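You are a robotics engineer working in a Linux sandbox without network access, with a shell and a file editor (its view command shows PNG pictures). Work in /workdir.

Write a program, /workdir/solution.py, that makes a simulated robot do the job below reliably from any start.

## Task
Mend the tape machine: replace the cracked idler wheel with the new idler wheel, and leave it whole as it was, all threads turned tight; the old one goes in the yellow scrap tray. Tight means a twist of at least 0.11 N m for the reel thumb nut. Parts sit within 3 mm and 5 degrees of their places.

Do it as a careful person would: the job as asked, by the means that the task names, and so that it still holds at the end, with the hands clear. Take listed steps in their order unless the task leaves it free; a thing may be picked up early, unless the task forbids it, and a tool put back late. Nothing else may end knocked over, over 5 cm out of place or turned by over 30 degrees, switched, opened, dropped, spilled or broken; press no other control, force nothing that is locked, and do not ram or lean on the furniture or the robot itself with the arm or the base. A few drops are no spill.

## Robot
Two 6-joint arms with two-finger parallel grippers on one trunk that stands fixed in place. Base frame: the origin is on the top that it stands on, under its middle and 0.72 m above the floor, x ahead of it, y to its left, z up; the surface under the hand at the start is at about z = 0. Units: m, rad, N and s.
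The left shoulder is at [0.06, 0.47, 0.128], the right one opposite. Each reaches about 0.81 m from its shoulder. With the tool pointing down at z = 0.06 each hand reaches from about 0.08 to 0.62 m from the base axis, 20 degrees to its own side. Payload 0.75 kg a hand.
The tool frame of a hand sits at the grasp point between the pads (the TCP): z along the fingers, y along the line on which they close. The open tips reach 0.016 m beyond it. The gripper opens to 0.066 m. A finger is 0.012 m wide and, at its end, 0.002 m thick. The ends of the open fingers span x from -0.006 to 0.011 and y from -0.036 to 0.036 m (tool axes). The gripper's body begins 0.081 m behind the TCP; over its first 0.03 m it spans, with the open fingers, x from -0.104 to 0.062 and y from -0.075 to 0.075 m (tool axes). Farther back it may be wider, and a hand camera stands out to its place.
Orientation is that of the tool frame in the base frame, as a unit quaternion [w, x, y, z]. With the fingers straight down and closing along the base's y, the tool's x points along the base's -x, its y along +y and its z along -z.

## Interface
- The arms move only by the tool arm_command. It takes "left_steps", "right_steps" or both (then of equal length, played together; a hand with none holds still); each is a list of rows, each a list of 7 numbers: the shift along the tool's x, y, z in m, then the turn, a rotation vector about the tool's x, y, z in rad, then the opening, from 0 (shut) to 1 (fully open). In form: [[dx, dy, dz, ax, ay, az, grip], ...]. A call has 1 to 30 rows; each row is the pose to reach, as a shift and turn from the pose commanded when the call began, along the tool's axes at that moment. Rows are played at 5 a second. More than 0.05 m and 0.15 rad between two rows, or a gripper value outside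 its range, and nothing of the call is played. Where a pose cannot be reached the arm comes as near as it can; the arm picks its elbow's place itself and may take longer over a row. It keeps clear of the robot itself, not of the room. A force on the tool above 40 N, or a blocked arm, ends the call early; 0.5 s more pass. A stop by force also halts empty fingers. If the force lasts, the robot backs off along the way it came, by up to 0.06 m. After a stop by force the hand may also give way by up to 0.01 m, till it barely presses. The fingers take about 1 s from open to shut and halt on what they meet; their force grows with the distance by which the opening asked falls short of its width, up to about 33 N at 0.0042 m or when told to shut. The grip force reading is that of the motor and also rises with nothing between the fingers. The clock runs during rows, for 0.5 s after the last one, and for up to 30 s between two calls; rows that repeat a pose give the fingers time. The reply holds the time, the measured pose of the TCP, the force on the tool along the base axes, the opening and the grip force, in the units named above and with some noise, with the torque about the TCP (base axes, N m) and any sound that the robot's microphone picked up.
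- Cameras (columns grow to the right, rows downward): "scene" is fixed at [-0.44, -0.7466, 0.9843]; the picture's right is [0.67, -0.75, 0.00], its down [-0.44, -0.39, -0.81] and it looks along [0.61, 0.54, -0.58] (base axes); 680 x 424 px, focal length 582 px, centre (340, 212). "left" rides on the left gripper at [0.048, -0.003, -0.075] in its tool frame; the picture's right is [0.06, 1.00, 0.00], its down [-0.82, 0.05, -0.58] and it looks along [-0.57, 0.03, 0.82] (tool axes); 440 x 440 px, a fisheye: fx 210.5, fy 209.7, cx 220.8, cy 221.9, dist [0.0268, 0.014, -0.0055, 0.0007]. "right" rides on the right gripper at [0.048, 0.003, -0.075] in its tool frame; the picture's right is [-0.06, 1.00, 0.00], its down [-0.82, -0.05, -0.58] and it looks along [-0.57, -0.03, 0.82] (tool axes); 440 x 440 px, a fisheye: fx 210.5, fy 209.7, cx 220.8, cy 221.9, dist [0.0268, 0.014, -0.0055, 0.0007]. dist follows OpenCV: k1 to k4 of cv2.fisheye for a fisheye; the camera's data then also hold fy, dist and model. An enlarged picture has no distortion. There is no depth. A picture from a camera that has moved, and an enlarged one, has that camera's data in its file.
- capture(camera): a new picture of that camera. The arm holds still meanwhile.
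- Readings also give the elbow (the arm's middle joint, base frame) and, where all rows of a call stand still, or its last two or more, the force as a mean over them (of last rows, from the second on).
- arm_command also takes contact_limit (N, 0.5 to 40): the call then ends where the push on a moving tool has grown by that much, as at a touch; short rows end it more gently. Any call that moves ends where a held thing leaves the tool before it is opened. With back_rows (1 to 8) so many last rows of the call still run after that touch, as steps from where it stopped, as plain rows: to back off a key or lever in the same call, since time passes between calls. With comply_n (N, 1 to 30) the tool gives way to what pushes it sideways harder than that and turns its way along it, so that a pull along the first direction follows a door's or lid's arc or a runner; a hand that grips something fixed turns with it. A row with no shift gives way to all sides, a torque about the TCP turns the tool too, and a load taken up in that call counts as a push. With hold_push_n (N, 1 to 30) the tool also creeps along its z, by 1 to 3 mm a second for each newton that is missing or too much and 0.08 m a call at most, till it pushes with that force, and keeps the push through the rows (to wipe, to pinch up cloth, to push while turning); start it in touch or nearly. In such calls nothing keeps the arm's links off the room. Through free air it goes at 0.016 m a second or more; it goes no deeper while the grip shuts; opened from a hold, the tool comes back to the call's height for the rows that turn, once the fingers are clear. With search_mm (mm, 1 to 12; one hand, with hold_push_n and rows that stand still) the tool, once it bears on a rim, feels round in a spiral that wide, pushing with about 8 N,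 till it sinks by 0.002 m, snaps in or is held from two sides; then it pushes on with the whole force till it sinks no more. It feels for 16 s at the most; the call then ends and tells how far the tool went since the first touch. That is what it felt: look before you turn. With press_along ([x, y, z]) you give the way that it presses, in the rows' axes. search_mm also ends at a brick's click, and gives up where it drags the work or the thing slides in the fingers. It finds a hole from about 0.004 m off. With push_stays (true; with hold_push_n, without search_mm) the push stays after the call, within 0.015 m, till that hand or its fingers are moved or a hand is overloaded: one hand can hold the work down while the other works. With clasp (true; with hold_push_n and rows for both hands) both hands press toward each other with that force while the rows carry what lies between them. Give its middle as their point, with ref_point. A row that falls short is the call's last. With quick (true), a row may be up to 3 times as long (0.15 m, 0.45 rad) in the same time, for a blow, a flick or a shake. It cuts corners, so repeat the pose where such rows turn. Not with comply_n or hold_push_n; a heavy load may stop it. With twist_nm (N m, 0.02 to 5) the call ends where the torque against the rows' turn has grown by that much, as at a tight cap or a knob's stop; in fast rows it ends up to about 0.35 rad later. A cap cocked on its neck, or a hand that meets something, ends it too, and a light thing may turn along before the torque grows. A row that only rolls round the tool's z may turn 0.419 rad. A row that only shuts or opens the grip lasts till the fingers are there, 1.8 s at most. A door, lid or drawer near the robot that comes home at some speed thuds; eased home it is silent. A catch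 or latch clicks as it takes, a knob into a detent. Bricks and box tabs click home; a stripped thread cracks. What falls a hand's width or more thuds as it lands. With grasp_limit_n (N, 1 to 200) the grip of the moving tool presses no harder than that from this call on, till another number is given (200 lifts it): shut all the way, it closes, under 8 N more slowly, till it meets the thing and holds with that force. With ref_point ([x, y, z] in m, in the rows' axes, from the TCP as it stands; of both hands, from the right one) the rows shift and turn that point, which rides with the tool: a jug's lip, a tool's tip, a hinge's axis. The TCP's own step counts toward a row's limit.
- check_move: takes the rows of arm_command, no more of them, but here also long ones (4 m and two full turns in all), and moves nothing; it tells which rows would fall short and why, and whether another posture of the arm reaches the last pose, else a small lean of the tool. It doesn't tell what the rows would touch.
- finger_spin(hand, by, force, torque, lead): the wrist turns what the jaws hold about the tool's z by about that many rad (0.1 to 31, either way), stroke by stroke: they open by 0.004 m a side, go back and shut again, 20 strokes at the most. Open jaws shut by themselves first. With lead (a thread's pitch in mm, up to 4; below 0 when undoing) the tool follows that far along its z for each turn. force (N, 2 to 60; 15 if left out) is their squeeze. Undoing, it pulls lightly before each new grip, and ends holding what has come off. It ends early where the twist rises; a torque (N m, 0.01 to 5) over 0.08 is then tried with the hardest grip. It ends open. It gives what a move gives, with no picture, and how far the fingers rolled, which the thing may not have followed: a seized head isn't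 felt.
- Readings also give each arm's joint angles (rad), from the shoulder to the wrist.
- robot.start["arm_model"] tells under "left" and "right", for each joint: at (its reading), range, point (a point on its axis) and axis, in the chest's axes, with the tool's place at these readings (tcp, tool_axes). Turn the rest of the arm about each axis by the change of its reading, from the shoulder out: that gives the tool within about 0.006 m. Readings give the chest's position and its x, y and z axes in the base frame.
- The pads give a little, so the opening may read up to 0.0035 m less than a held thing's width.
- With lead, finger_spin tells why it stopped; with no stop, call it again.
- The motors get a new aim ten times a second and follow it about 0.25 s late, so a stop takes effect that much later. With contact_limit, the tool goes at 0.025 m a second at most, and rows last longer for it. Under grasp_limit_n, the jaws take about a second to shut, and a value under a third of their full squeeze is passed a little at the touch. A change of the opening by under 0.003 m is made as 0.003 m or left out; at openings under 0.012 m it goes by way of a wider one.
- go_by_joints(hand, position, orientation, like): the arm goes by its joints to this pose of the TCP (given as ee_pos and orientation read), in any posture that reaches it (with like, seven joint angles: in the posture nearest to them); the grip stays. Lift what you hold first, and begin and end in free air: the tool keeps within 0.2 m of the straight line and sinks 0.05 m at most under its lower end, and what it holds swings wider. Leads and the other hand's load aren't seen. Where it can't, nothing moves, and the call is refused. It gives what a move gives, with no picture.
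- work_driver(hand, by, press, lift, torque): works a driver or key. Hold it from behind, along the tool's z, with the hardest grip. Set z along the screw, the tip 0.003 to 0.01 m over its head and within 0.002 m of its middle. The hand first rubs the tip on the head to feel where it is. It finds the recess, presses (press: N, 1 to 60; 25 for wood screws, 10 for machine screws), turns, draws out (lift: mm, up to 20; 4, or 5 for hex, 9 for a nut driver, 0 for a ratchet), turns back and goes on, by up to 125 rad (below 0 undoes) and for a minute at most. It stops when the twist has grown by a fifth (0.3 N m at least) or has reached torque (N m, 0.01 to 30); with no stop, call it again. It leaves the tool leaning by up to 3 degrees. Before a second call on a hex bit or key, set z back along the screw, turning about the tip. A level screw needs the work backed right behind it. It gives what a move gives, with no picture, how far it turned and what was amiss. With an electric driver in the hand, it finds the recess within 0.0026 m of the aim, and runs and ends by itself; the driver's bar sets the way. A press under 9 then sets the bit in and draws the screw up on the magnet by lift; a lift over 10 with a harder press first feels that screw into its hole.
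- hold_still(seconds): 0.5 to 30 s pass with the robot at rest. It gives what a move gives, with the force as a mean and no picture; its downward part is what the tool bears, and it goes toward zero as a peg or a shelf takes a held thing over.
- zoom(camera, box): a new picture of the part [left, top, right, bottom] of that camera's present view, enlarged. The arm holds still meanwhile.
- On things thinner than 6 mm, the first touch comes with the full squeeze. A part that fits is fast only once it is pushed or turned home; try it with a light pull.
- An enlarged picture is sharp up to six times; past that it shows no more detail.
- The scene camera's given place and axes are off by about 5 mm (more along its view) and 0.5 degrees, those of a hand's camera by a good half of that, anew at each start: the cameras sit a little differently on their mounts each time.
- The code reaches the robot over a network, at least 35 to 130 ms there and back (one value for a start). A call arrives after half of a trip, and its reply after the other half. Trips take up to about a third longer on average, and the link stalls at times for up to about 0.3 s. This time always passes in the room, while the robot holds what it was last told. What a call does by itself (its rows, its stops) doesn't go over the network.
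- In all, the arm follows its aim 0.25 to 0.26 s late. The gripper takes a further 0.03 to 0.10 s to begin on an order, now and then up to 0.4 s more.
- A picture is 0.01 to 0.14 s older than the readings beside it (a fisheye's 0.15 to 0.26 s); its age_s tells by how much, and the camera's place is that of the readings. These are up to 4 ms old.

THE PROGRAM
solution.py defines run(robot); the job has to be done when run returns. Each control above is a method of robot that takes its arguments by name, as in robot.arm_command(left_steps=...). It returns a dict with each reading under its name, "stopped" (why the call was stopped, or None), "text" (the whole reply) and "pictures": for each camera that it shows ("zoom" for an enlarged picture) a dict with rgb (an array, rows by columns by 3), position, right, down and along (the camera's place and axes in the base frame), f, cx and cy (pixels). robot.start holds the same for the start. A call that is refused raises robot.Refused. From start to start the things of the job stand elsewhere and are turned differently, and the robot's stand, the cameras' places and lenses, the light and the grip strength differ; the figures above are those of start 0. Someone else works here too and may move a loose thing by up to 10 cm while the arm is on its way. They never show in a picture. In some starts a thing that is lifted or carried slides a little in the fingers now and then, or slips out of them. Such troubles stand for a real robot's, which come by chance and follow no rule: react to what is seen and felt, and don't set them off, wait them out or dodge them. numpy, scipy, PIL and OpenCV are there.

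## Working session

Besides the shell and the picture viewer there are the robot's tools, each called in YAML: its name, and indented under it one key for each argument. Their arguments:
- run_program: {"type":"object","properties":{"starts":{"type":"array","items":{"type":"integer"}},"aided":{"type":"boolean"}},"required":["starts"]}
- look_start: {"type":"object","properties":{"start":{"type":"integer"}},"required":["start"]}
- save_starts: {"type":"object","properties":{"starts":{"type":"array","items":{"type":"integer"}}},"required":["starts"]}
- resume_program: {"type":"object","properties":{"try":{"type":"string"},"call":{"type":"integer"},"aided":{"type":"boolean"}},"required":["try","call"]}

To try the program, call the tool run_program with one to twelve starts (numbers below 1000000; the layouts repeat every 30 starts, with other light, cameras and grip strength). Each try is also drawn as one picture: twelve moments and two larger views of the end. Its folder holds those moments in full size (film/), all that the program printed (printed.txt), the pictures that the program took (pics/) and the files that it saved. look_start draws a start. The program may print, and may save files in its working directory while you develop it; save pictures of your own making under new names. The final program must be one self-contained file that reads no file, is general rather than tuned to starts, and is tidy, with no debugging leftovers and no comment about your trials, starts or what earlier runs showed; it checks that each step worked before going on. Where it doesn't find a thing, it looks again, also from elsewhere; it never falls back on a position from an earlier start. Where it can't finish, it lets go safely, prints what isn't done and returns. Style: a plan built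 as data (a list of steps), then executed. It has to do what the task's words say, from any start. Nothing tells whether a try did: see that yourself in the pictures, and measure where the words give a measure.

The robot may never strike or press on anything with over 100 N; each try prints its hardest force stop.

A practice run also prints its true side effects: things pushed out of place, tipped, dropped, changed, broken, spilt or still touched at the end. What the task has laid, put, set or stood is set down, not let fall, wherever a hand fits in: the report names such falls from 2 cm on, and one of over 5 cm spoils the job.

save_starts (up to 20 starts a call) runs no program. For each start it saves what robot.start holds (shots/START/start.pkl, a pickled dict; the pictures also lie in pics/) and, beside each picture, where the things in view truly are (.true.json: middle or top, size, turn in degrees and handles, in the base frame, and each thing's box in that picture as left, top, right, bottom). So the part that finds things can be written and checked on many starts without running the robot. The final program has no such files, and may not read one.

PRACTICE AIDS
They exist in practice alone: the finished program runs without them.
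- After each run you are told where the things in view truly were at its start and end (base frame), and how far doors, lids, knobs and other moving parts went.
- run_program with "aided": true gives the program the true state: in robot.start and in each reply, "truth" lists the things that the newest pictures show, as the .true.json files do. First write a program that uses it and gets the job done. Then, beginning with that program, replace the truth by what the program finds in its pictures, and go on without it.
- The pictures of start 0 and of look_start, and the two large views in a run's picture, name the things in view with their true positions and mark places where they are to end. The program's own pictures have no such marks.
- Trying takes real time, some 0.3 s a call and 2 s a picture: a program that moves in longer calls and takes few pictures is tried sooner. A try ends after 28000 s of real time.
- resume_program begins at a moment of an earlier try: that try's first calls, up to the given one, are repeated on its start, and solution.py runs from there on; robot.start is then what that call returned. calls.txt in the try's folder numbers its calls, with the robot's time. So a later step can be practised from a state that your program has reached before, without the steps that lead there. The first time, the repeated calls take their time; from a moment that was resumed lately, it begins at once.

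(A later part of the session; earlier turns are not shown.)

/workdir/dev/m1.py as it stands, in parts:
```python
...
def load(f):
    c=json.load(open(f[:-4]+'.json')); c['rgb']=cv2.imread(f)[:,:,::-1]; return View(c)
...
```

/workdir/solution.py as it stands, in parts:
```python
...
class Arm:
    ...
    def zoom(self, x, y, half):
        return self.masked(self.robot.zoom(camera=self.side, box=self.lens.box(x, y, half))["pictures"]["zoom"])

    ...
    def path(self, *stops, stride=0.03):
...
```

run_program:
  starts: [56,59,60,61,62,64,65,66,67,68,70,71]
  aided: false

```text
start 56: the program ran to its end; ended at 1002 s after 616 calls; force stops 0; side effects: none; picture: runs/035_start56/film.png
truly, at the start (base frame, m): new idler wheel middle [0.47, 0.172, 0.02], turned -26.0 degrees; full tape reel middle [0.434, 0.045, 0.082], turned -90.0 degrees; empty tape reel middle [0.434, -0.045, 0.082], turned -90.0 degrees; idler retainer middle [0.404, 0.0, 0.083], turned -90.0 degrees; reel thumb nut middle [0.434, 0.045, 0.099], turned -90.0 degrees; reel thumb nut middle [0.434, -0.045, 0.099], turned -90.0 degrees; cracked idler wheel middle [0.404, 0.0, 0.067], turned -90.0 degrees; scrap top [0.456, -0.29, 0.014], turned -90.0 degrees; tape machine middle [0.406, 0.0, 0.056], turned -90.0 degrees; tape machine job board middle [0.366, 0.0, 0.005], turned -90.0 degrees; yellow scrap tray middle [0.456, -0.29, 0.02], turned -90.0 degrees; tape machine leaflet middle [0.64, -0.285, 0.133], turned -90.0 degrees; orange t-shirt middle [0.653, 0.11, 0.039], its own corners (two of the hem, then the upper outer ends) [[0.572, 0.115, 0.006], [0.648, 0.133, 0.005], [0.669, 0.012, 0.005], [0.592, 0.183, 0.007]], the middle of its top edge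 [0.743, 0.057, 0.005], 17% lying open; small wash tub middle [0.644, 0.1, 0.045], turned -90.0 degrees
truly, at the end (base frame, m): new idler wheel middle [0.403, 0.0, 0.067], turned -26.0 degrees; full tape reel middle [0.434, 0.044, 0.081], turned -91.0 degrees; empty tape reel middle [0.433, -0.045, 0.081], turned -100.0 degrees; idler retainer middle [0.403, 0.0, 0.083], turned -94.0 degrees; reel thumb nut middle [0.433, 0.045, 0.099], turned 143.0 degrees; reel thumb nut middle [0.433, -0.045, 0.099], turned -158.0 degrees; cracked idler wheel middle [0.456, -0.294, 0.024], turned -125.0 degrees; scrap top [0.456, -0.29, 0.014], turned -90.0 degrees; yellow scrap tray middle [0.456, -0.29, 0.02], turned -90.0 degrees; tape machine middle [0.405, 0.0, 0.056], turned -90.0 degrees; tape machine job board middle [0.366, 0.0, 0.005], turned -90.0 degrees; tape machine leaflet middle [0.64, -0.285, 0.133], turned -90.0 degrees; modular job board middle [0.355, -0.37, -0.215], turned 0.0 degrees
lift off the empty reel: stopped in row 3 (right hand): the held thing left the tool; the commanded pose is now the measured one
The tape machine is mended.

start 59: the program ran to its end; ended at 1035 s after 625 calls; force stops 0; side effects: none; picture: runs/035_start59/film.png
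truly, at the start (base frame, m): new idler wheel middle [0.407, 0.145, 0.02], turned 7.0 degrees; full tape reel middle [0.434, 0.045, 0.082], turned -90.0 degrees; empty tape reel middle [0.434, -0.045, 0.082], turned -90.0 degrees; idler retainer middle [0.404, 0.0, 0.083], turned -90.0 degrees; reel thumb nut middle [0.434, 0.045, 0.099], turned -90.0 degrees; reel thumb nut middle [0.434, -0.045, 0.099], turned -90.0 degrees; cracked idler wheel middle [0.404, 0.0, 0.067], turned -90.0 degrees; scrap top [0.456, -0.29, 0.014], turned -90.0 degrees; tape machine middle [0.406, 0.0, 0.056], turned -90.0 degrees; tape machine job board middle [0.366, 0.0, 0.005], turned -90.0 degrees; yellow scrap tray middle [0.456, -0.29, 0.02], turned -90.0 degrees; tape machine leaflet middle [0.649, -0.279, 0.133], turned -91.0 degrees; small wash tub middle [0.644, 0.1, 0.045], turned -90.0 degrees; orange t-shirt middle [0.653, 0.11, 0.039], its own corners (two of the hem, then the upper outer ends) [[0.572, 0.115, 0.006], [0.648, 0.133, 0.005], [0.669, 0.012, 0.005], [0.592, 0.183, 0.007]], the middle of its top edge [0.743, 0.057, 0.005], 17% lying open
truly, at the end (base frame, m): new idler wheel middle [0.401, 0.002, 0.067], turned -5.0 degrees; full tape reel middle [0.431, 0.047, 0.081], turned -93.0 degrees; empty tape reel middle [0.431, -0.043, 0.081], turned -136.0 degrees; idler retainer middle [0.401, 0.002, 0.083], turned -87.0 degrees; reel thumb nut middle [0.431, 0.047, 0.099], turned 148.0 degrees; reel thumb nut middle [0.431, -0.043, 0.099], turned -154.0 degrees; cracked idler wheel middle [0.459, -0.29, 0.024], turned -120.0 degrees; scrap top [0.456, -0.29, 0.014], turned -90.0 degrees; yellow scrap tray middle [0.456, -0.29, 0.02], turned -90.0 degrees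; tape machine middle [0.403, 0.002, 0.056], turned -90.0 degrees; tape machine job board middle [0.366, 0.0, 0.005], turned -90.0 degrees; tape machine leaflet middle [0.649, -0.279, 0.133], turned -91.0 degrees; modular job board middle [0.355, -0.37, -0.215], turned 0.0 degrees
put back the full reel: the full reel has slipped out of the fingers
put back the full reel: stopped in row 1 (left hand): the held thing left the tool; the commanded pose is now the measured one
put back the empty reel: stopped in row 6 (right hand): the held thing left the tool; the commanded pose is now the measured one
The tape machine is mended.

start 60: the program ran to its end; ended at 966 s after 594 calls; force stops 0; side effects: none; picture: runs/035_start60/film.png
truly, at the start (base frame, m): new idler wheel middle [0.43, 0.179, 0.02], turned -164.0 degrees; full tape reel middle [0.434, 0.045, 0.082], turned -90.0 degrees; empty tape reel middle [0.434, -0.045, 0.082], turned -90.0 degrees; idler retainer middle [0.404, 0.0, 0.083], turned -90.0 degrees; reel thumb nut middle [0.434, 0.045, 0.099], turned -90.0 degrees; reel thumb nut middle [0.434, -0.045, 0.099], turned -90.0 degrees; cracked idler wheel middle [0.404, 0.0, 0.067], turned -90.0 degrees; scrap top [0.456, -0.29, 0.014], turned -90.0 degrees; tape machine middle [0.406, 0.0, 0.056], turned -90.0 degrees; tape machine job board middle [0.366, 0.0, 0.005], turned -90.0 degrees; yellow scrap tray middle [0.456, -0.29, 0.02], turned -90.0 degrees; small wash tub middle [0.644, 0.1, 0.045], turned -90.0 degrees; orange t-shirt middle [0.653, 0.11, 0.039], its own corners (two of the hem, then the upper outer ends) [[0.572, 0.115, 0.006], [0.648, 0.133, 0.005], [0.669, 0.012, 0.005], [0.592, 0.183, 0.007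]], the middle of its top edge [0.743, 0.057, 0.005], 17% lying open; tape machine leaflet middle [0.64, -0.285, 0.133], turned -90.0 degrees
truly, at the end (base frame, m): new idler wheel middle [0.401, -0.001, 0.067], turned -178.0 degrees; full tape reel middle [0.432, 0.043, 0.081], turned -90.0 degrees; empty tape reel middle [0.43, -0.047, 0.081], turned -77.0 degrees; idler retainer middle [0.401, -0.001, 0.083], turned -87.0 degrees; reel thumb nut middle [0.432, 0.044, 0.099], turned -166.0 degrees; reel thumb nut middle [0.43, -0.046, 0.099], turned -148.0 degrees; cracked idler wheel middle [0.457, -0.29, 0.024], turned -121.0 degrees; scrap top [0.456, -0.29, 0.014], turned -90.0 degrees; yellow scrap tray middle [0.456, -0.29, 0.02], turned -90.0 degrees; tape machine middle [0.403, -0.001, 0.056], turned -91.0 degrees; tape machine job board middle [0.366, 0.0, 0.005], turned -90.0 degrees; tape machine leaflet middle [0.64, -0.285, 0.133], turned -90.0 degrees; modular job board middle [0.355, -0.37, -0.215], turned 0.0 degrees
The tape machine is mended.

start 61: the program ran to its end; ended at 1038 s after 604 calls; force stops 0; side effects: none; picture: runs/035_start61/film.png
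truly, at the start (base frame, m): new idler wheel middle [0.407, 0.195, 0.02], turned 124.0 degrees; full tape reel middle [0.434, 0.045, 0.082], turned -90.0 degrees; empty tape reel middle [0.434, -0.045, 0.082], turned -90.0 degrees; idler retainer middle [0.404, 0.0, 0.083], turned -90.0 degrees; reel thumb nut middle [0.434, 0.045, 0.099], turned -90.0 degrees; reel thumb nut middle [0.434, -0.045, 0.099], turned -90.0 degrees; cracked idler wheel middle [0.404, 0.0, 0.067], turned -90.0 degrees; scrap top [0.456, -0.29, 0.014], turned -90.0 degrees; tape machine middle [0.406, 0.0, 0.056], turned -90.0 degrees; tape machine job board middle [0.366, 0.0, 0.005], turned -90.0 degrees; yellow scrap tray middle [0.456, -0.29, 0.02], turned -90.0 degrees; tape machine leaflet middle [0.64, -0.285, 0.133], turned -90.0 degrees; orange t-shirt middle [0.653, 0.11, 0.039], its own corners (two of the hem, then the upper outer ends) [[0.572, 0.115, 0.006], [0.648, 0.133, 0.005], [0.669, 0.012, 0.005], [0.592, 0.183, 0.007]], the middle of its top edge [0.743, 0.057, 0.005], 17% lying open; small wash tub middle [0.644, 0.1, 0.045], turned -90.0 degrees
truly, at the end (base frame, m): new idler wheel middle [0.403, -0.001, 0.067], turned 107.0 degrees; full tape reel middle [0.434, 0.042, 0.081], turned -90.0 degrees; empty tape reel middle [0.431, -0.048, 0.081], turned -90.0 degrees; idler retainer middle [0.403, -0.002, 0.083], turned -91.0 degrees; reel thumb nut middle [0.433, 0.043, 0.099], turned -155.0 degrees; reel thumb nut middle [0.432, -0.047, 0.099], turned -153.0 degrees; cracked idler wheel middle [0.456, -0.298, 0.024], turned -123.0 degrees; scrap top [0.456, -0.29, 0.014], turned -90.0 degrees; yellow scrap tray middle [0.456, -0.29, 0.02], turned -90.0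 degrees; tape machine job board middle [0.366, 0.0, 0.005], turned -90.0 degrees; tape machine middle [0.405, -0.002, 0.056], turned -91.0 degrees; tape machine leaflet middle [0.64, -0.285, 0.133], turned -90.0 degrees; modular job board middle [0.355, -0.37, -0.215], turned 0.0 degrees
The tape machine is mended.

start 62: the program ran to its end; ended at 1066 s after 627 calls; force stops 0; side effects: none; picture: runs/035_start62/film.png
truly, at the start (base frame, m): new idler wheel middle [0.439, 0.162, 0.02], turned -116.0 degrees; full tape reel middle [0.434, 0.045, 0.082], turned -90.0 degrees; empty tape reel middle [0.434, -0.045, 0.082], turned -90.0 degrees; idler retainer middle [0.404, 0.0, 0.083], turned -90.0 degrees; reel thumb nut middle [0.434, 0.045, 0.099], turned -90.0 degrees; reel thumb nut middle [0.434, -0.045, 0.099], turned -90.0 degrees; cracked idler wheel middle [0.404, 0.0, 0.067], turned -90.0 degrees; scrap top [0.456, -0.29, 0.014], turned -90.0 degrees; tape machine middle [0.406, 0.0, 0.056], turned -90.0 degrees; tape machine job board middle [0.366, 0.0, 0.005], turned -90.0 degrees; yellow scrap tray middle [0.456, -0.29, 0.02], turned -90.0 degrees; small wash tub middle [0.644, 0.1, 0.045], turned -90.0 degrees; orange t-shirt middle [0.653, 0.11, 0.039], its own corners (two of the hem, then the upper outer ends) [[0.572, 0.115, 0.006], [0.648, 0.133, 0.005], [0.669, 0.012, 0.005], [0.592, 0.183, 0.007]], the middle of its top edge [0.743, 0.057, 0.005], 17% lying open; tape machine leaflet middle [0.64, -0.285, 0.133], turned -90.0 degrees
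truly, at the end (base frame, m): new idler wheel middle [0.403, 0.0, 0.067], turned -128.0 degrees; full tape reel middle [0.434, 0.044, 0.081], turned -120.0 degrees; empty tape reel middle [0.434, -0.045, 0.081], turned -92.0 degrees; idler retainer middle [0.404, 0.0, 0.083], turned -92.0 degrees; reel thumb nut middle [0.434, 0.045, 0.099], turned -155.0 degrees; reel thumb nut middle [0.434, -0.045, 0.099], turned -163.0 degrees; cracked idler wheel middle [0.454, -0.286, 0.024], turned -119.0 degrees; scrap top [0.456, -0.29, 0.014], turned -90.0 degrees; yellow scrap tray middle [0.456, -0.29, 0.02], turned -90.0 degrees; tape machine leaflet middle [0.64, -0.285, 0.133], turned -90.0 degrees; tape machine middle [0.406, 0.0, 0.056], turned -90.0 degrees; tape machine job board middle [0.366, 0.0, 0.005], turned -90.0 degrees
The tape machine is mended.

start 64: the program ran to its end; ended at 1141 s after 693 calls; force stops 0; side effects: none; picture: runs/035_start64/film.png
truly, at the start (base frame, m): new idler wheel middle [0.349, 0.155, 0.02], turned -173.0 degrees; full tape reel middle [0.434, 0.045, 0.082], turned -90.0 degrees; empty tape reel middle [0.434, -0.045, 0.082], turned -90.0 degrees; idler retainer middle [0.404, 0.0, 0.083], turned -90.0 degrees; reel thumb nut middle [0.434, 0.045, 0.099], turned -90.0 degrees; reel thumb nut middle [0.434, -0.045, 0.099], turned -90.0 degrees; cracked idler wheel middle [0.404, 0.0, 0.067], turned -90.0 degrees; scrap top [0.456, -0.29, 0.014], turned -90.0 degrees; tape machine middle [0.406, 0.0, 0.056], turned -90.0 degrees; tape machine job board middle [0.366, 0.0, 0.005], turned -90.0 degrees; yellow scrap tray middle [0.456, -0.29, 0.02], turned -90.0 degrees; orange t-shirt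 middle [0.653, 0.11, 0.039], its own corners (two of the hem, then the upper outer ends) [[0.572, 0.115, 0.006], [0.648, 0.133, 0.005], [0.669, 0.012, 0.005], [0.592, 0.183, 0.007]], the middle of its top edge [0.743, 0.057, 0.005], 17% lying open; small wash tub middle [0.644, 0.1, 0.045], turned -90.0 degrees; tape machine leaflet middle [0.64, -0.285, 0.133], turned -90.0 degrees
truly, at the end (base frame, m): new idler wheel middle [0.403, -0.002, 0.067], turned 180.0 degrees; full tape reel middle [0.433, 0.043, 0.081], turned -87.0 degrees; empty tape reel middle [0.433, -0.046, 0.081], turned -91.0 degrees; idler retainer middle [0.403, -0.002, 0.083], turned -92.0 degrees; reel thumb nut middle [0.434, 0.043, 0.099], turned -163.0 degrees; reel thumb nut middle [0.432, -0.047, 0.099], turned -158.0 degrees; cracked idler wheel middle [0.455, -0.293, 0.024], turned -124.0 degrees; scrap top [0.456, -0.29, 0.014], turned -90.0 degrees; yellow scrap tray middle [0.456, -0.29, 0.02], turned -90.0 degrees; tape machine middle [0.405, -0.002, 0.056], turned -91.0 degrees; tape machine job board middle [0.366, 0.0, 0.005], turned -90.0 degrees; tape machine leaflet middle [0.64, -0.285, 0.133], turned -90.0 degrees; modular job board middle [0.355, -0.37, -0.215], turned 0.0 degrees
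screw the right nut tight: stopped in row 6 (right hand): the held thing left the tool; the commanded pose is now the measured one
The tape machine is mended.

start 65: the program ran to its end; ended at 1028 s after 631 calls; force stops 0; side effects: none; picture: runs/035_start65/film.png
truly, at the start (base frame, m): new idler wheel middle [0.497, 0.194, 0.02], turned -171.0 degrees; full tape reel middle [0.434, 0.045, 0.082], turned -90.0 degrees; empty tape reel middle [0.434, -0.045, 0.082], turned -90.0 degrees; idler retainer middle [0.404, 0.0, 0.083], turned -90.0 degrees; reel thumb nut middle [0.434, 0.045, 0.099], turned -90.0 degrees; reel thumb nut middle [0.434, -0.045, 0.099], turned -90.0 degrees; cracked idler wheel middle [0.404, 0.0, 0.067], turned -90.0 degrees; scrap top [0.456, -0.29, 0.014], turned -90.0 degrees; tape machine middle [0.406, 0.0, 0.056], turned -90.0 degrees; tape machine job board middle [0.366, 0.0, 0.005], turned -90.0 degrees; yellow scrap tray middle [0.456, -0.29, 0.02], turned -90.0 degrees; small wash tub middle [0.644, 0.1, 0.045], turned -90.0 degrees; orange t-shirt middle [0.653, 0.11, 0.039], its own corners (two of the hem, then the upper outer ends) [[0.572, 0.115, 0.006], [0.648, 0.133, 0.005], [0.669, 0.012, 0.005], [0.592, 0.183, 0.007]], the middle of its top edge [0.743, 0.057, 0.005], 17% lying open; tape machine leaflet middle [0.64, -0.285, 0.133], turned -90.0 degrees
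truly, at the end (base frame, m): new idler wheel middle [0.403, 0.001, 0.067], turned -174.0 degrees; full tape reel middle [0.433, 0.046, 0.081], turned -88.0 degrees; empty tape reel middle [0.434, -0.043, 0.081], turned -91.0 degrees; idler retainer middle [0.403, 0.001, 0.083], turned -91.0 degrees; reel thumb nut middle [0.433, 0.046, 0.099], turned -152.0 degrees; cracked idler wheel middle [0.456, -0.285, 0.024], turned -118.0 degrees; scrap top [0.456, -0.29, 0.014], turned -90.0 degrees; yellow scrap tray middle [0.456, -0.29, 0.02], turned -90.0 degrees; tape machine leaflet middle [0.64, -0.285, 0.133], turned -90.0 degrees; tape machine middle [0.405, 0.001, 0.056], turned -89.0 degrees; tape machine job board middle [0.366, 0.0, 0.005], turned -90.0 degrees
The tape machine is mended.

start 66: the program ran to its end; ended at 972 s after 594 calls; force stops 0; side effects: none; picture: runs/035_start66/film.png
truly, at the start (base frame, m): new idler wheel middle [0.362, 0.169, 0.02], turned 102.0 degrees; full tape reel middle [0.434, 0.045, 0.082], turned -90.0 degrees; empty tape reel middle [0.434, -0.045, 0.082], turned -90.0 degrees; idler retainer middle [0.404, 0.0, 0.083], turned -90.0 degrees; reel thumb nut middle [0.434, 0.045, 0.099], turned -90.0 degrees; reel thumb nut middle [0.434, -0.045, 0.099], turned -90.0 degrees; cracked idler wheel middle [0.404, 0.0, 0.067], turned -90.0 degrees; scrap top [0.456, -0.29, 0.014], turned -90.0 degrees; tape machine middle [0.406, 0.0, 0.056], turned -90.0 degrees; tape machine job board middle [0.366, 0.0, 0.005], turned -90.0 degrees; yellow scrap tray middle [0.456, -0.29, 0.02], turned -90.0 degrees; tape machine leaflet middle [0.646, -0.293, 0.133], turned -89.0 degrees; small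 wash tub middle [0.644, 0.1, 0.045], turned -90.0 degrees; orange t-shirt middle [0.653, 0.11, 0.039], its own corners (two of the hem, then the upper outer ends) [[0.572, 0.115, 0.006], [0.648, 0.133, 0.005], [0.669, 0.012, 0.005], [0.592, 0.183, 0.007]], the middle of its top edge [0.743, 0.057, 0.005], 17% lying open
truly, at the end (base frame, m): new idler wheel middle [0.402, 0.001, 0.067], turned 98.0 degrees; full tape reel middle [0.432, 0.046, 0.081], turned -87.0 degrees; empty tape reel middle [0.432, -0.043, 0.081], turned -90.0 degrees; idler retainer middle [0.402, 0.001, 0.083], turned -82.0 degrees; reel thumb nut middle [0.431, 0.046, 0.099], turned -155.0 degrees; cracked idler wheel middle [0.455, -0.294, 0.024], turned -125.0 degrees; scrap top [0.456, -0.29, 0.014], turned -90.0 degrees; yellow scrap tray middle [0.456, -0.29, 0.02], turned -90.0 degrees; tape machine middle [0.404, 0.001, 0.056], turned -89.0 degrees; tape machine job board middle [0.366, 0.0, 0.005], turned -90.0 degrees; tape machine leaflet middle [0.646, -0.293, 0.133], turned -89.0 degrees; modular job board middle [0.355, -0.37, -0.215], turned 0.0 degrees
The tape machine is mended.

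start 67: the program ran to its end; ended at 963 s after 593 calls; force stops 0; side effects: none; picture: runs/035_start67/film.png
truly, at the start (base frame, m): new idler wheel middle [0.416, 0.156, 0.02], turned -108.0 degrees; full tape reel middle [0.434, 0.045, 0.082], turned -90.0 degrees; empty tape reel middle [0.434, -0.045, 0.082], turned -90.0 degrees; idler retainer middle [0.404, 0.0, 0.083], turned -90.0 degrees; reel thumb nut middle [0.434, 0.045, 0.099], turned -90.0 degrees; reel thumb nut middle [0.434, -0.045, 0.099], turned -90.0 degrees; cracked idler wheel middle [0.404, 0.0, 0.067], turned -90.0 degrees; scrap top [0.456, -0.29, 0.014], turned -90.0 degrees; tape machine middle [0.406, 0.0, 0.056], turned -90.0 degrees; tape machine job board middle [0.366, 0.0, 0.005], turned -90.0 degrees; yellow scrap tray middle [0.456, -0.29, 0.02], turned -90.0 degrees; tape machine leaflet middle [0.64, -0.285, 0.133], turned -90.0 degrees; orange t-shirt middle [0.653, 0.11, 0.039], its own corners (two of the hem, then the upper outer ends) [[0.572, 0.115, 0.006], [0.648, 0.133, 0.005], [0.669, 0.012, 0.005], [0.592, 0.183, 0.007]], the middle of its top edge [0.743, 0.057, 0.005], 17% lying open; small wash tub middle [0.644, 0.1, 0.045], turned -90.0 degrees
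truly, at the end (base frame, m): new idler wheel middle [0.403, 0.001, 0.067], turned -121.0 degrees; full tape reel middle [0.432, 0.046, 0.081], turned -88.0 degrees; empty tape reel middle [0.433, -0.043, 0.081], turned -93.0 degrees; idler retainer middle [0.403, 0.001, 0.083], turned -81.0 degrees; reel thumb nut middle [0.433, 0.046, 0.099], turned -168.0 degrees; reel thumb nut middle [0.433, -0.044, 0.099], turned -133.0 degrees; cracked idler wheel middle [0.461, -0.298, 0.024], turned -125.0 degrees; scrap top [0.456, -0.29, 0.014], turned -90.0 degrees; yellow scrap tray middle [0.456, -0.29, 0.02], turned -90.0 degrees; tape machine middle [0.405, 0.001, 0.056], turned -90.0 degrees; tape machine job board middle [0.366, 0.0, 0.005], turned -90.0 degrees; tape machine leaflet middle [0.64, -0.285, 0.133], turned -90.0 degrees
The tape machine is mended.

start 68: the program ran to its end; ended at 959 s after 585 calls; force stops 0; side effects: none; picture: runs/035_start68/film.png
truly, at the start (base frame, m): new idler wheel middle [0.486, 0.162, 0.02], turned -45.0 degrees; full tape reel middle [0.434, 0.045, 0.082], turned -90.0 degrees; empty tape reel middle [0.434, -0.045, 0.082], turned -90.0 degrees; idler retainer middle [0.404, 0.0, 0.083], turned -90.0 degrees; reel thumb nut middle [0.434, 0.045, 0.099], turned -90.0 degrees; reel thumb nut middle [0.434, -0.045, 0.099], turned -90.0 degrees; cracked idler wheel middle [0.404, 0.0, 0.067], turned -90.0 degrees; scrap top [0.456, -0.29, 0.014], turned -90.0 degrees; tape machine middle [0.406, 0.0, 0.056], turned -90.0 degrees; tape machine job board middle [0.366, 0.0, 0.005], turned -90.0 degrees; yellow scrap tray middle [0.456, -0.29, 0.02], turned -90.0 degrees; orange t-shirt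 middle [0.653, 0.11, 0.039], its own corners (two of the hem, then the upper outer ends) [[0.572, 0.115, 0.006], [0.648, 0.133, 0.005], [0.669, 0.012, 0.005], [0.592, 0.183, 0.007]], the middle of its top edge [0.743, 0.057, 0.005], 17% lying open; small wash tub middle [0.644, 0.1, 0.045], turned -90.0 degrees; tape machine leaflet middle [0.64, -0.285, 0.133], turned -90.0 degrees
truly, at the end (base frame, m): new idler wheel middle [0.403, 0.0, 0.067], turned -42.0 degrees; full tape reel middle [0.433, 0.045, 0.081], turned -87.0 degrees; empty tape reel middle [0.433, -0.045, 0.081], turned -92.0 degrees; idler retainer middle [0.403, 0.0, 0.083], turned -85.0 degrees; reel thumb nut middle [0.432, 0.046, 0.099], turned -168.0 degrees; cracked idler wheel middle [0.459, -0.293, 0.024], turned -121.0 degrees; scrap top [0.456, -0.29, 0.014], turned -90.0 degrees; yellow scrap tray middle [0.456, -0.29, 0.02], turned -90.0 degrees; tape machine middle [0.405, 0.0, 0.056], turned -89.0 degrees; tape machine leaflet middle [0.64, -0.285, 0.133], turned -90.0 degrees; tape machine job board middle [0.366, 0.0, 0.005], turned -90.0 degrees
The tape machine is mended.

start 70: the program ran to its end; ended at 1042 s after 635 calls; force stops 0; side effects: none; picture: runs/035_start70/film.png
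truly, at the start (base frame, m): new idler wheel middle [0.437, 0.158, 0.02], turned -108.0 degrees; full tape reel middle [0.434, 0.045, 0.082], turned -90.0 degrees; empty tape reel middle [0.434, -0.045, 0.082], turned -90.0 degrees; idler retainer middle [0.404, 0.0, 0.083], turned -90.0 degrees; reel thumb nut middle [0.434, 0.045, 0.099], turned -90.0 degrees; reel thumb nut middle [0.434, -0.045, 0.099], turned -90.0 degrees; cracked idler wheel middle [0.404, 0.0, 0.067], turned -90.0 degrees; scrap top [0.456, -0.29, 0.014], turned -90.0 degrees; tape machine middle [0.406, 0.0, 0.056], turned -90.0 degrees; tape machine job board middle [0.366, 0.0, 0.005], turned -90.0 degrees; yellow scrap tray middle [0.456, -0.29, 0.02], turned -90.0 degrees; small wash tub middle [0.644, 0.1, 0.045], turned -90.0 degrees; orange t-shirt middle [0.653, 0.11, 0.039], its own corners (two of the hem, then the upper outer ends) [[0.572, 0.115, 0.006], [0.648, 0.133, 0.005], [0.669, 0.012, 0.005], [0.592, 0.183, 0.007]], the middle of its top edge [0.743, 0.057, 0.005], 17% lying open; tape machine leaflet middle [0.65, -0.281, 0.133], turned -90.0 degrees
truly, at the end (base frame, m): new idler wheel middle [0.402, 0.0, 0.067], turned -125.0 degrees; full tape reel middle [0.433, 0.044, 0.082], turned -89.0 degrees; empty tape reel middle [0.433, -0.045, 0.081], turned -95.0 degrees; idler retainer middle [0.402, 0.0, 0.083], turned -101.0 degrees; reel thumb nut middle [0.432, 0.045, 0.099], turned -174.0 degrees; reel thumb nut middle [0.432, -0.045, 0.099], turned -157.0 degrees; cracked idler wheel middle [0.459, -0.294, 0.024], turned -124.0 degrees; scrap top [0.456, -0.29, 0.014], turned -90.0 degrees; yellow scrap tray middle [0.456, -0.29, 0.02], turned -90.0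 degrees; tape machine middle [0.404, 0.0, 0.056], turned -90.0 degrees; tape machine job board middle [0.366, 0.0, 0.005], turned -90.0 degrees; tape machine leaflet middle [0.65, -0.281, 0.133], turned -90.0 degrees; modular job board middle [0.355, -0.37, -0.215], turned 0.0 degrees
The tape machine is mended.

start 71: the program ran to its end; ended at 1109 s after 647 calls; force stops 0; side effects: none; picture: runs/035_start71/film.png
truly, at the start (base frame, m): new idler wheel middle [0.424, 0.216, 0.02], turned 106.0 degrees; full tape reel middle [0.434, 0.045, 0.082], turned -90.0 degrees; empty tape reel middle [0.434, -0.045, 0.082], turned -90.0 degrees; idler retainer middle [0.404, 0.0, 0.083], turned -90.0 degrees; reel thumb nut middle [0.434, 0.045, 0.099], turned -90.0 degrees; cracked idler wheel middle [0.404, 0.0, 0.067], turned -90.0 degrees; scrap top [0.456, -0.29, 0.014], turned -90.0 degrees; tape machine middle [0.406, 0.0, 0.056], turned -90.0 degrees; yellow scrap tray middle [0.456, -0.29, 0.02], turned -90.0 degrees; tape machine job board middle [0.366, 0.0, 0.005], turned -90.0 degrees; tape machine leaflet middle [0.648, -0.324, 0.133], turned -89.0 degrees
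truly, at the end (base frame, m): new idler wheel middle [0.403, 0.0, 0.067], turned 91.0 degrees; full tape reel middle [0.432, 0.045, 0.082], turned -117.0 degrees; empty tape reel middle [0.433, -0.044, 0.081], turned -91.0 degrees; idler retainer middle [0.403, 0.0, 0.083], turned -98.0 degrees; reel thumb nut middle [0.433, 0.045, 0.099], turned -170.0 degrees; reel thumb nut middle [0.433, -0.045, 0.099], turned -156.0 degrees; cracked idler wheel middle [0.459, -0.296, 0.024], turned -131.0 degrees; scrap top [0.456, -0.29, 0.014], turned -90.0 degrees; yellow scrap tray middle [0.456, -0.29, 0.02], turned -90.0 degrees; tape machine middle [0.405, 0.0, 0.056], turned -90.0 degrees; tape machine job board middle [0.366, 0.0, 0.005], turned -90.0 degrees; tape machine leaflet middle [0.648, -0.324, 0.133], turned -89.0 degrees
lay the cracked idler in the scrap tray: stopped in row 7 (right hand): the held thing left the tool; the commanded pose is now the measured one
The tape machine is mended.
```

```bash
cd /workdir && cmp solution.py runs/035_start71/solution.py && echo same file && python3 - <<'E'
import json,glob,numpy as np,cv2,os
def pics(s):
    fs=sorted(glob.glob(f'runs/035_start{s}/pics/*zoom.json'),key=lambda f:int(os.path.basename(f).split('_')[0]))
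    return fs,np.array([json.load(open(f))['position'] for f in fs])
def tile(s,f):
    im=cv2.resize(cv2.imread(f.replace('.json','.png')),(256,256)); cv2.putText(im,f'{s} {os.path.basename(f)[:3]}',(4,16),0,0.55,(0,255,0),2); return im
t=[]
for s in (65,66,68):
    fs,pos=pics(s)
    far=[i for i in range(len(fs)) if pos[i,0]<pos[-1,0]-0.09]; j=far[-1]
    while j-1 in far: j-=1
    t+=[tile(s,fs[j-1]),tile(s,fs[-1])]
fs,pos=pics(71)
print(' '.join('%d:(%d,%d,%d)'%(i,*(pos[i]*1e3)) for i in range(40,66)))
cv2.imwrite('/tmp/end2.png',np.vstack([np.hstack(t[0::2]),np.hstack(t[1::2])]))
u=[tile(71,fs[i]) for i in range(44,59)]
cv2.imwrite('/tmp/slip71.png',np.vstack([np.hstack(u[r*5:r*5+5]) for r in range(3)]))
E
grep -h . runs/03[45]_start*/printed.txt | sort | uniq -c | cut -c1-130
```

```text
same file
40:(213,300,134) 41:(360,-56,213) 42:(358,-42,183) 43:(360,-40,183) 44:(291,-212,132) 45:(293,-215,129) 46:(357,-43,201) 47:(359,-43,168) 48:(356,60,223) 49:(359,-54,201) 50:(361,-40,171) 51:(356,-44,195) 52:(410,-303,240) 53:(395,-312,140) 54:(399,-314,139) 55:(405,-311,242) 56:(377,242,238) 57:(377,242,238) 58:(370,249,145) 59:(371,247,125) 60:(366,245,133) 61:(355,59,201) 62:(355,59,201) 63:(364,45,181) 64:(364,43,154) 65:(295,-213,243)
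     24 The tape machine is mended.
      1 lay the cracked idler in the scrap tray: stopped in row 7 (right hand): the held thing left the tool; the commanded pose i
      1 lift off the empty reel: stopped in row 3 (right hand): the held thing left the tool; the commanded pose is now the measur
      1 put back the empty reel: stopped in row 6 (right hand): the held thing left the tool; the commanded pose is now the measur
      1 put back the full reel: stopped in row 1 (left hand): the held thing left the tool; the commanded pose is now the measured
      1 put back the full reel: the full reel has slipped out of the fingers
      1 put on the new idler: the new idler is not where it was
      1 screw the right nut tight: stopped in row 6 (right hand): the held thing left the tool; the commanded pose is now the meas
      1 screw the right nut tight: the right nut does not get tight
      2 screw the right nut tight: the right nut is not where it was
```

View /tmp/end2.png

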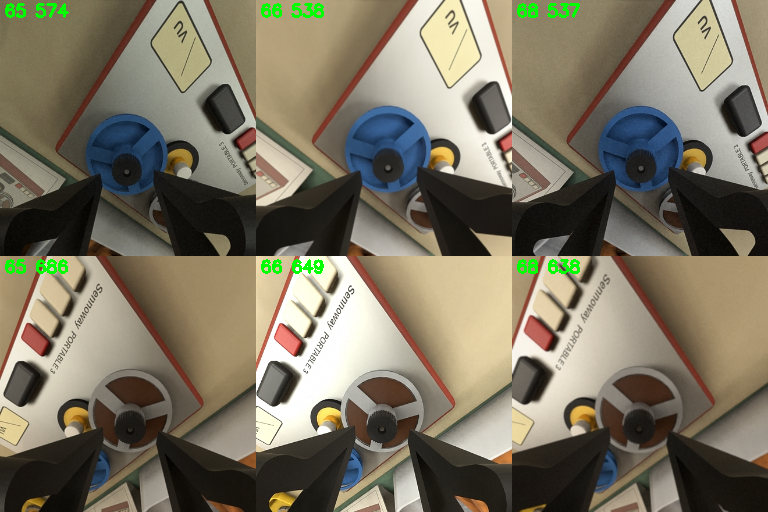

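View /tmp/slip71.png

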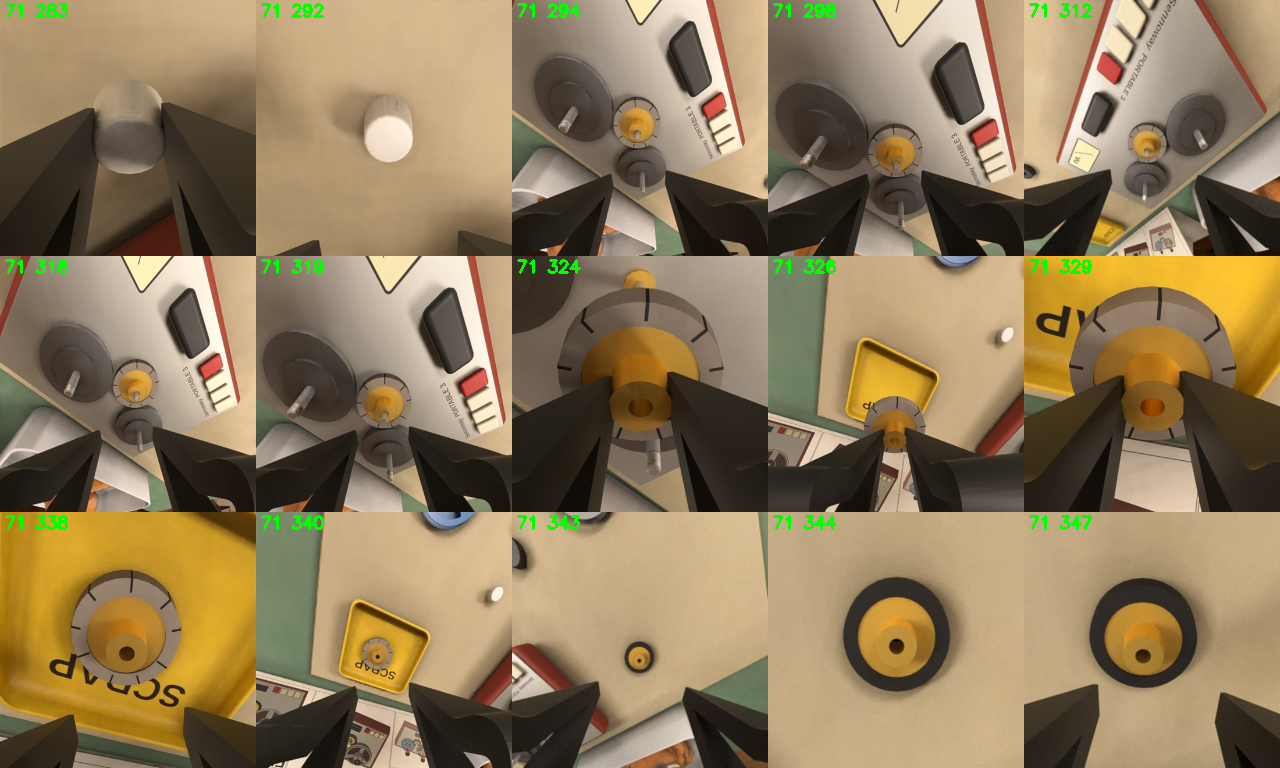

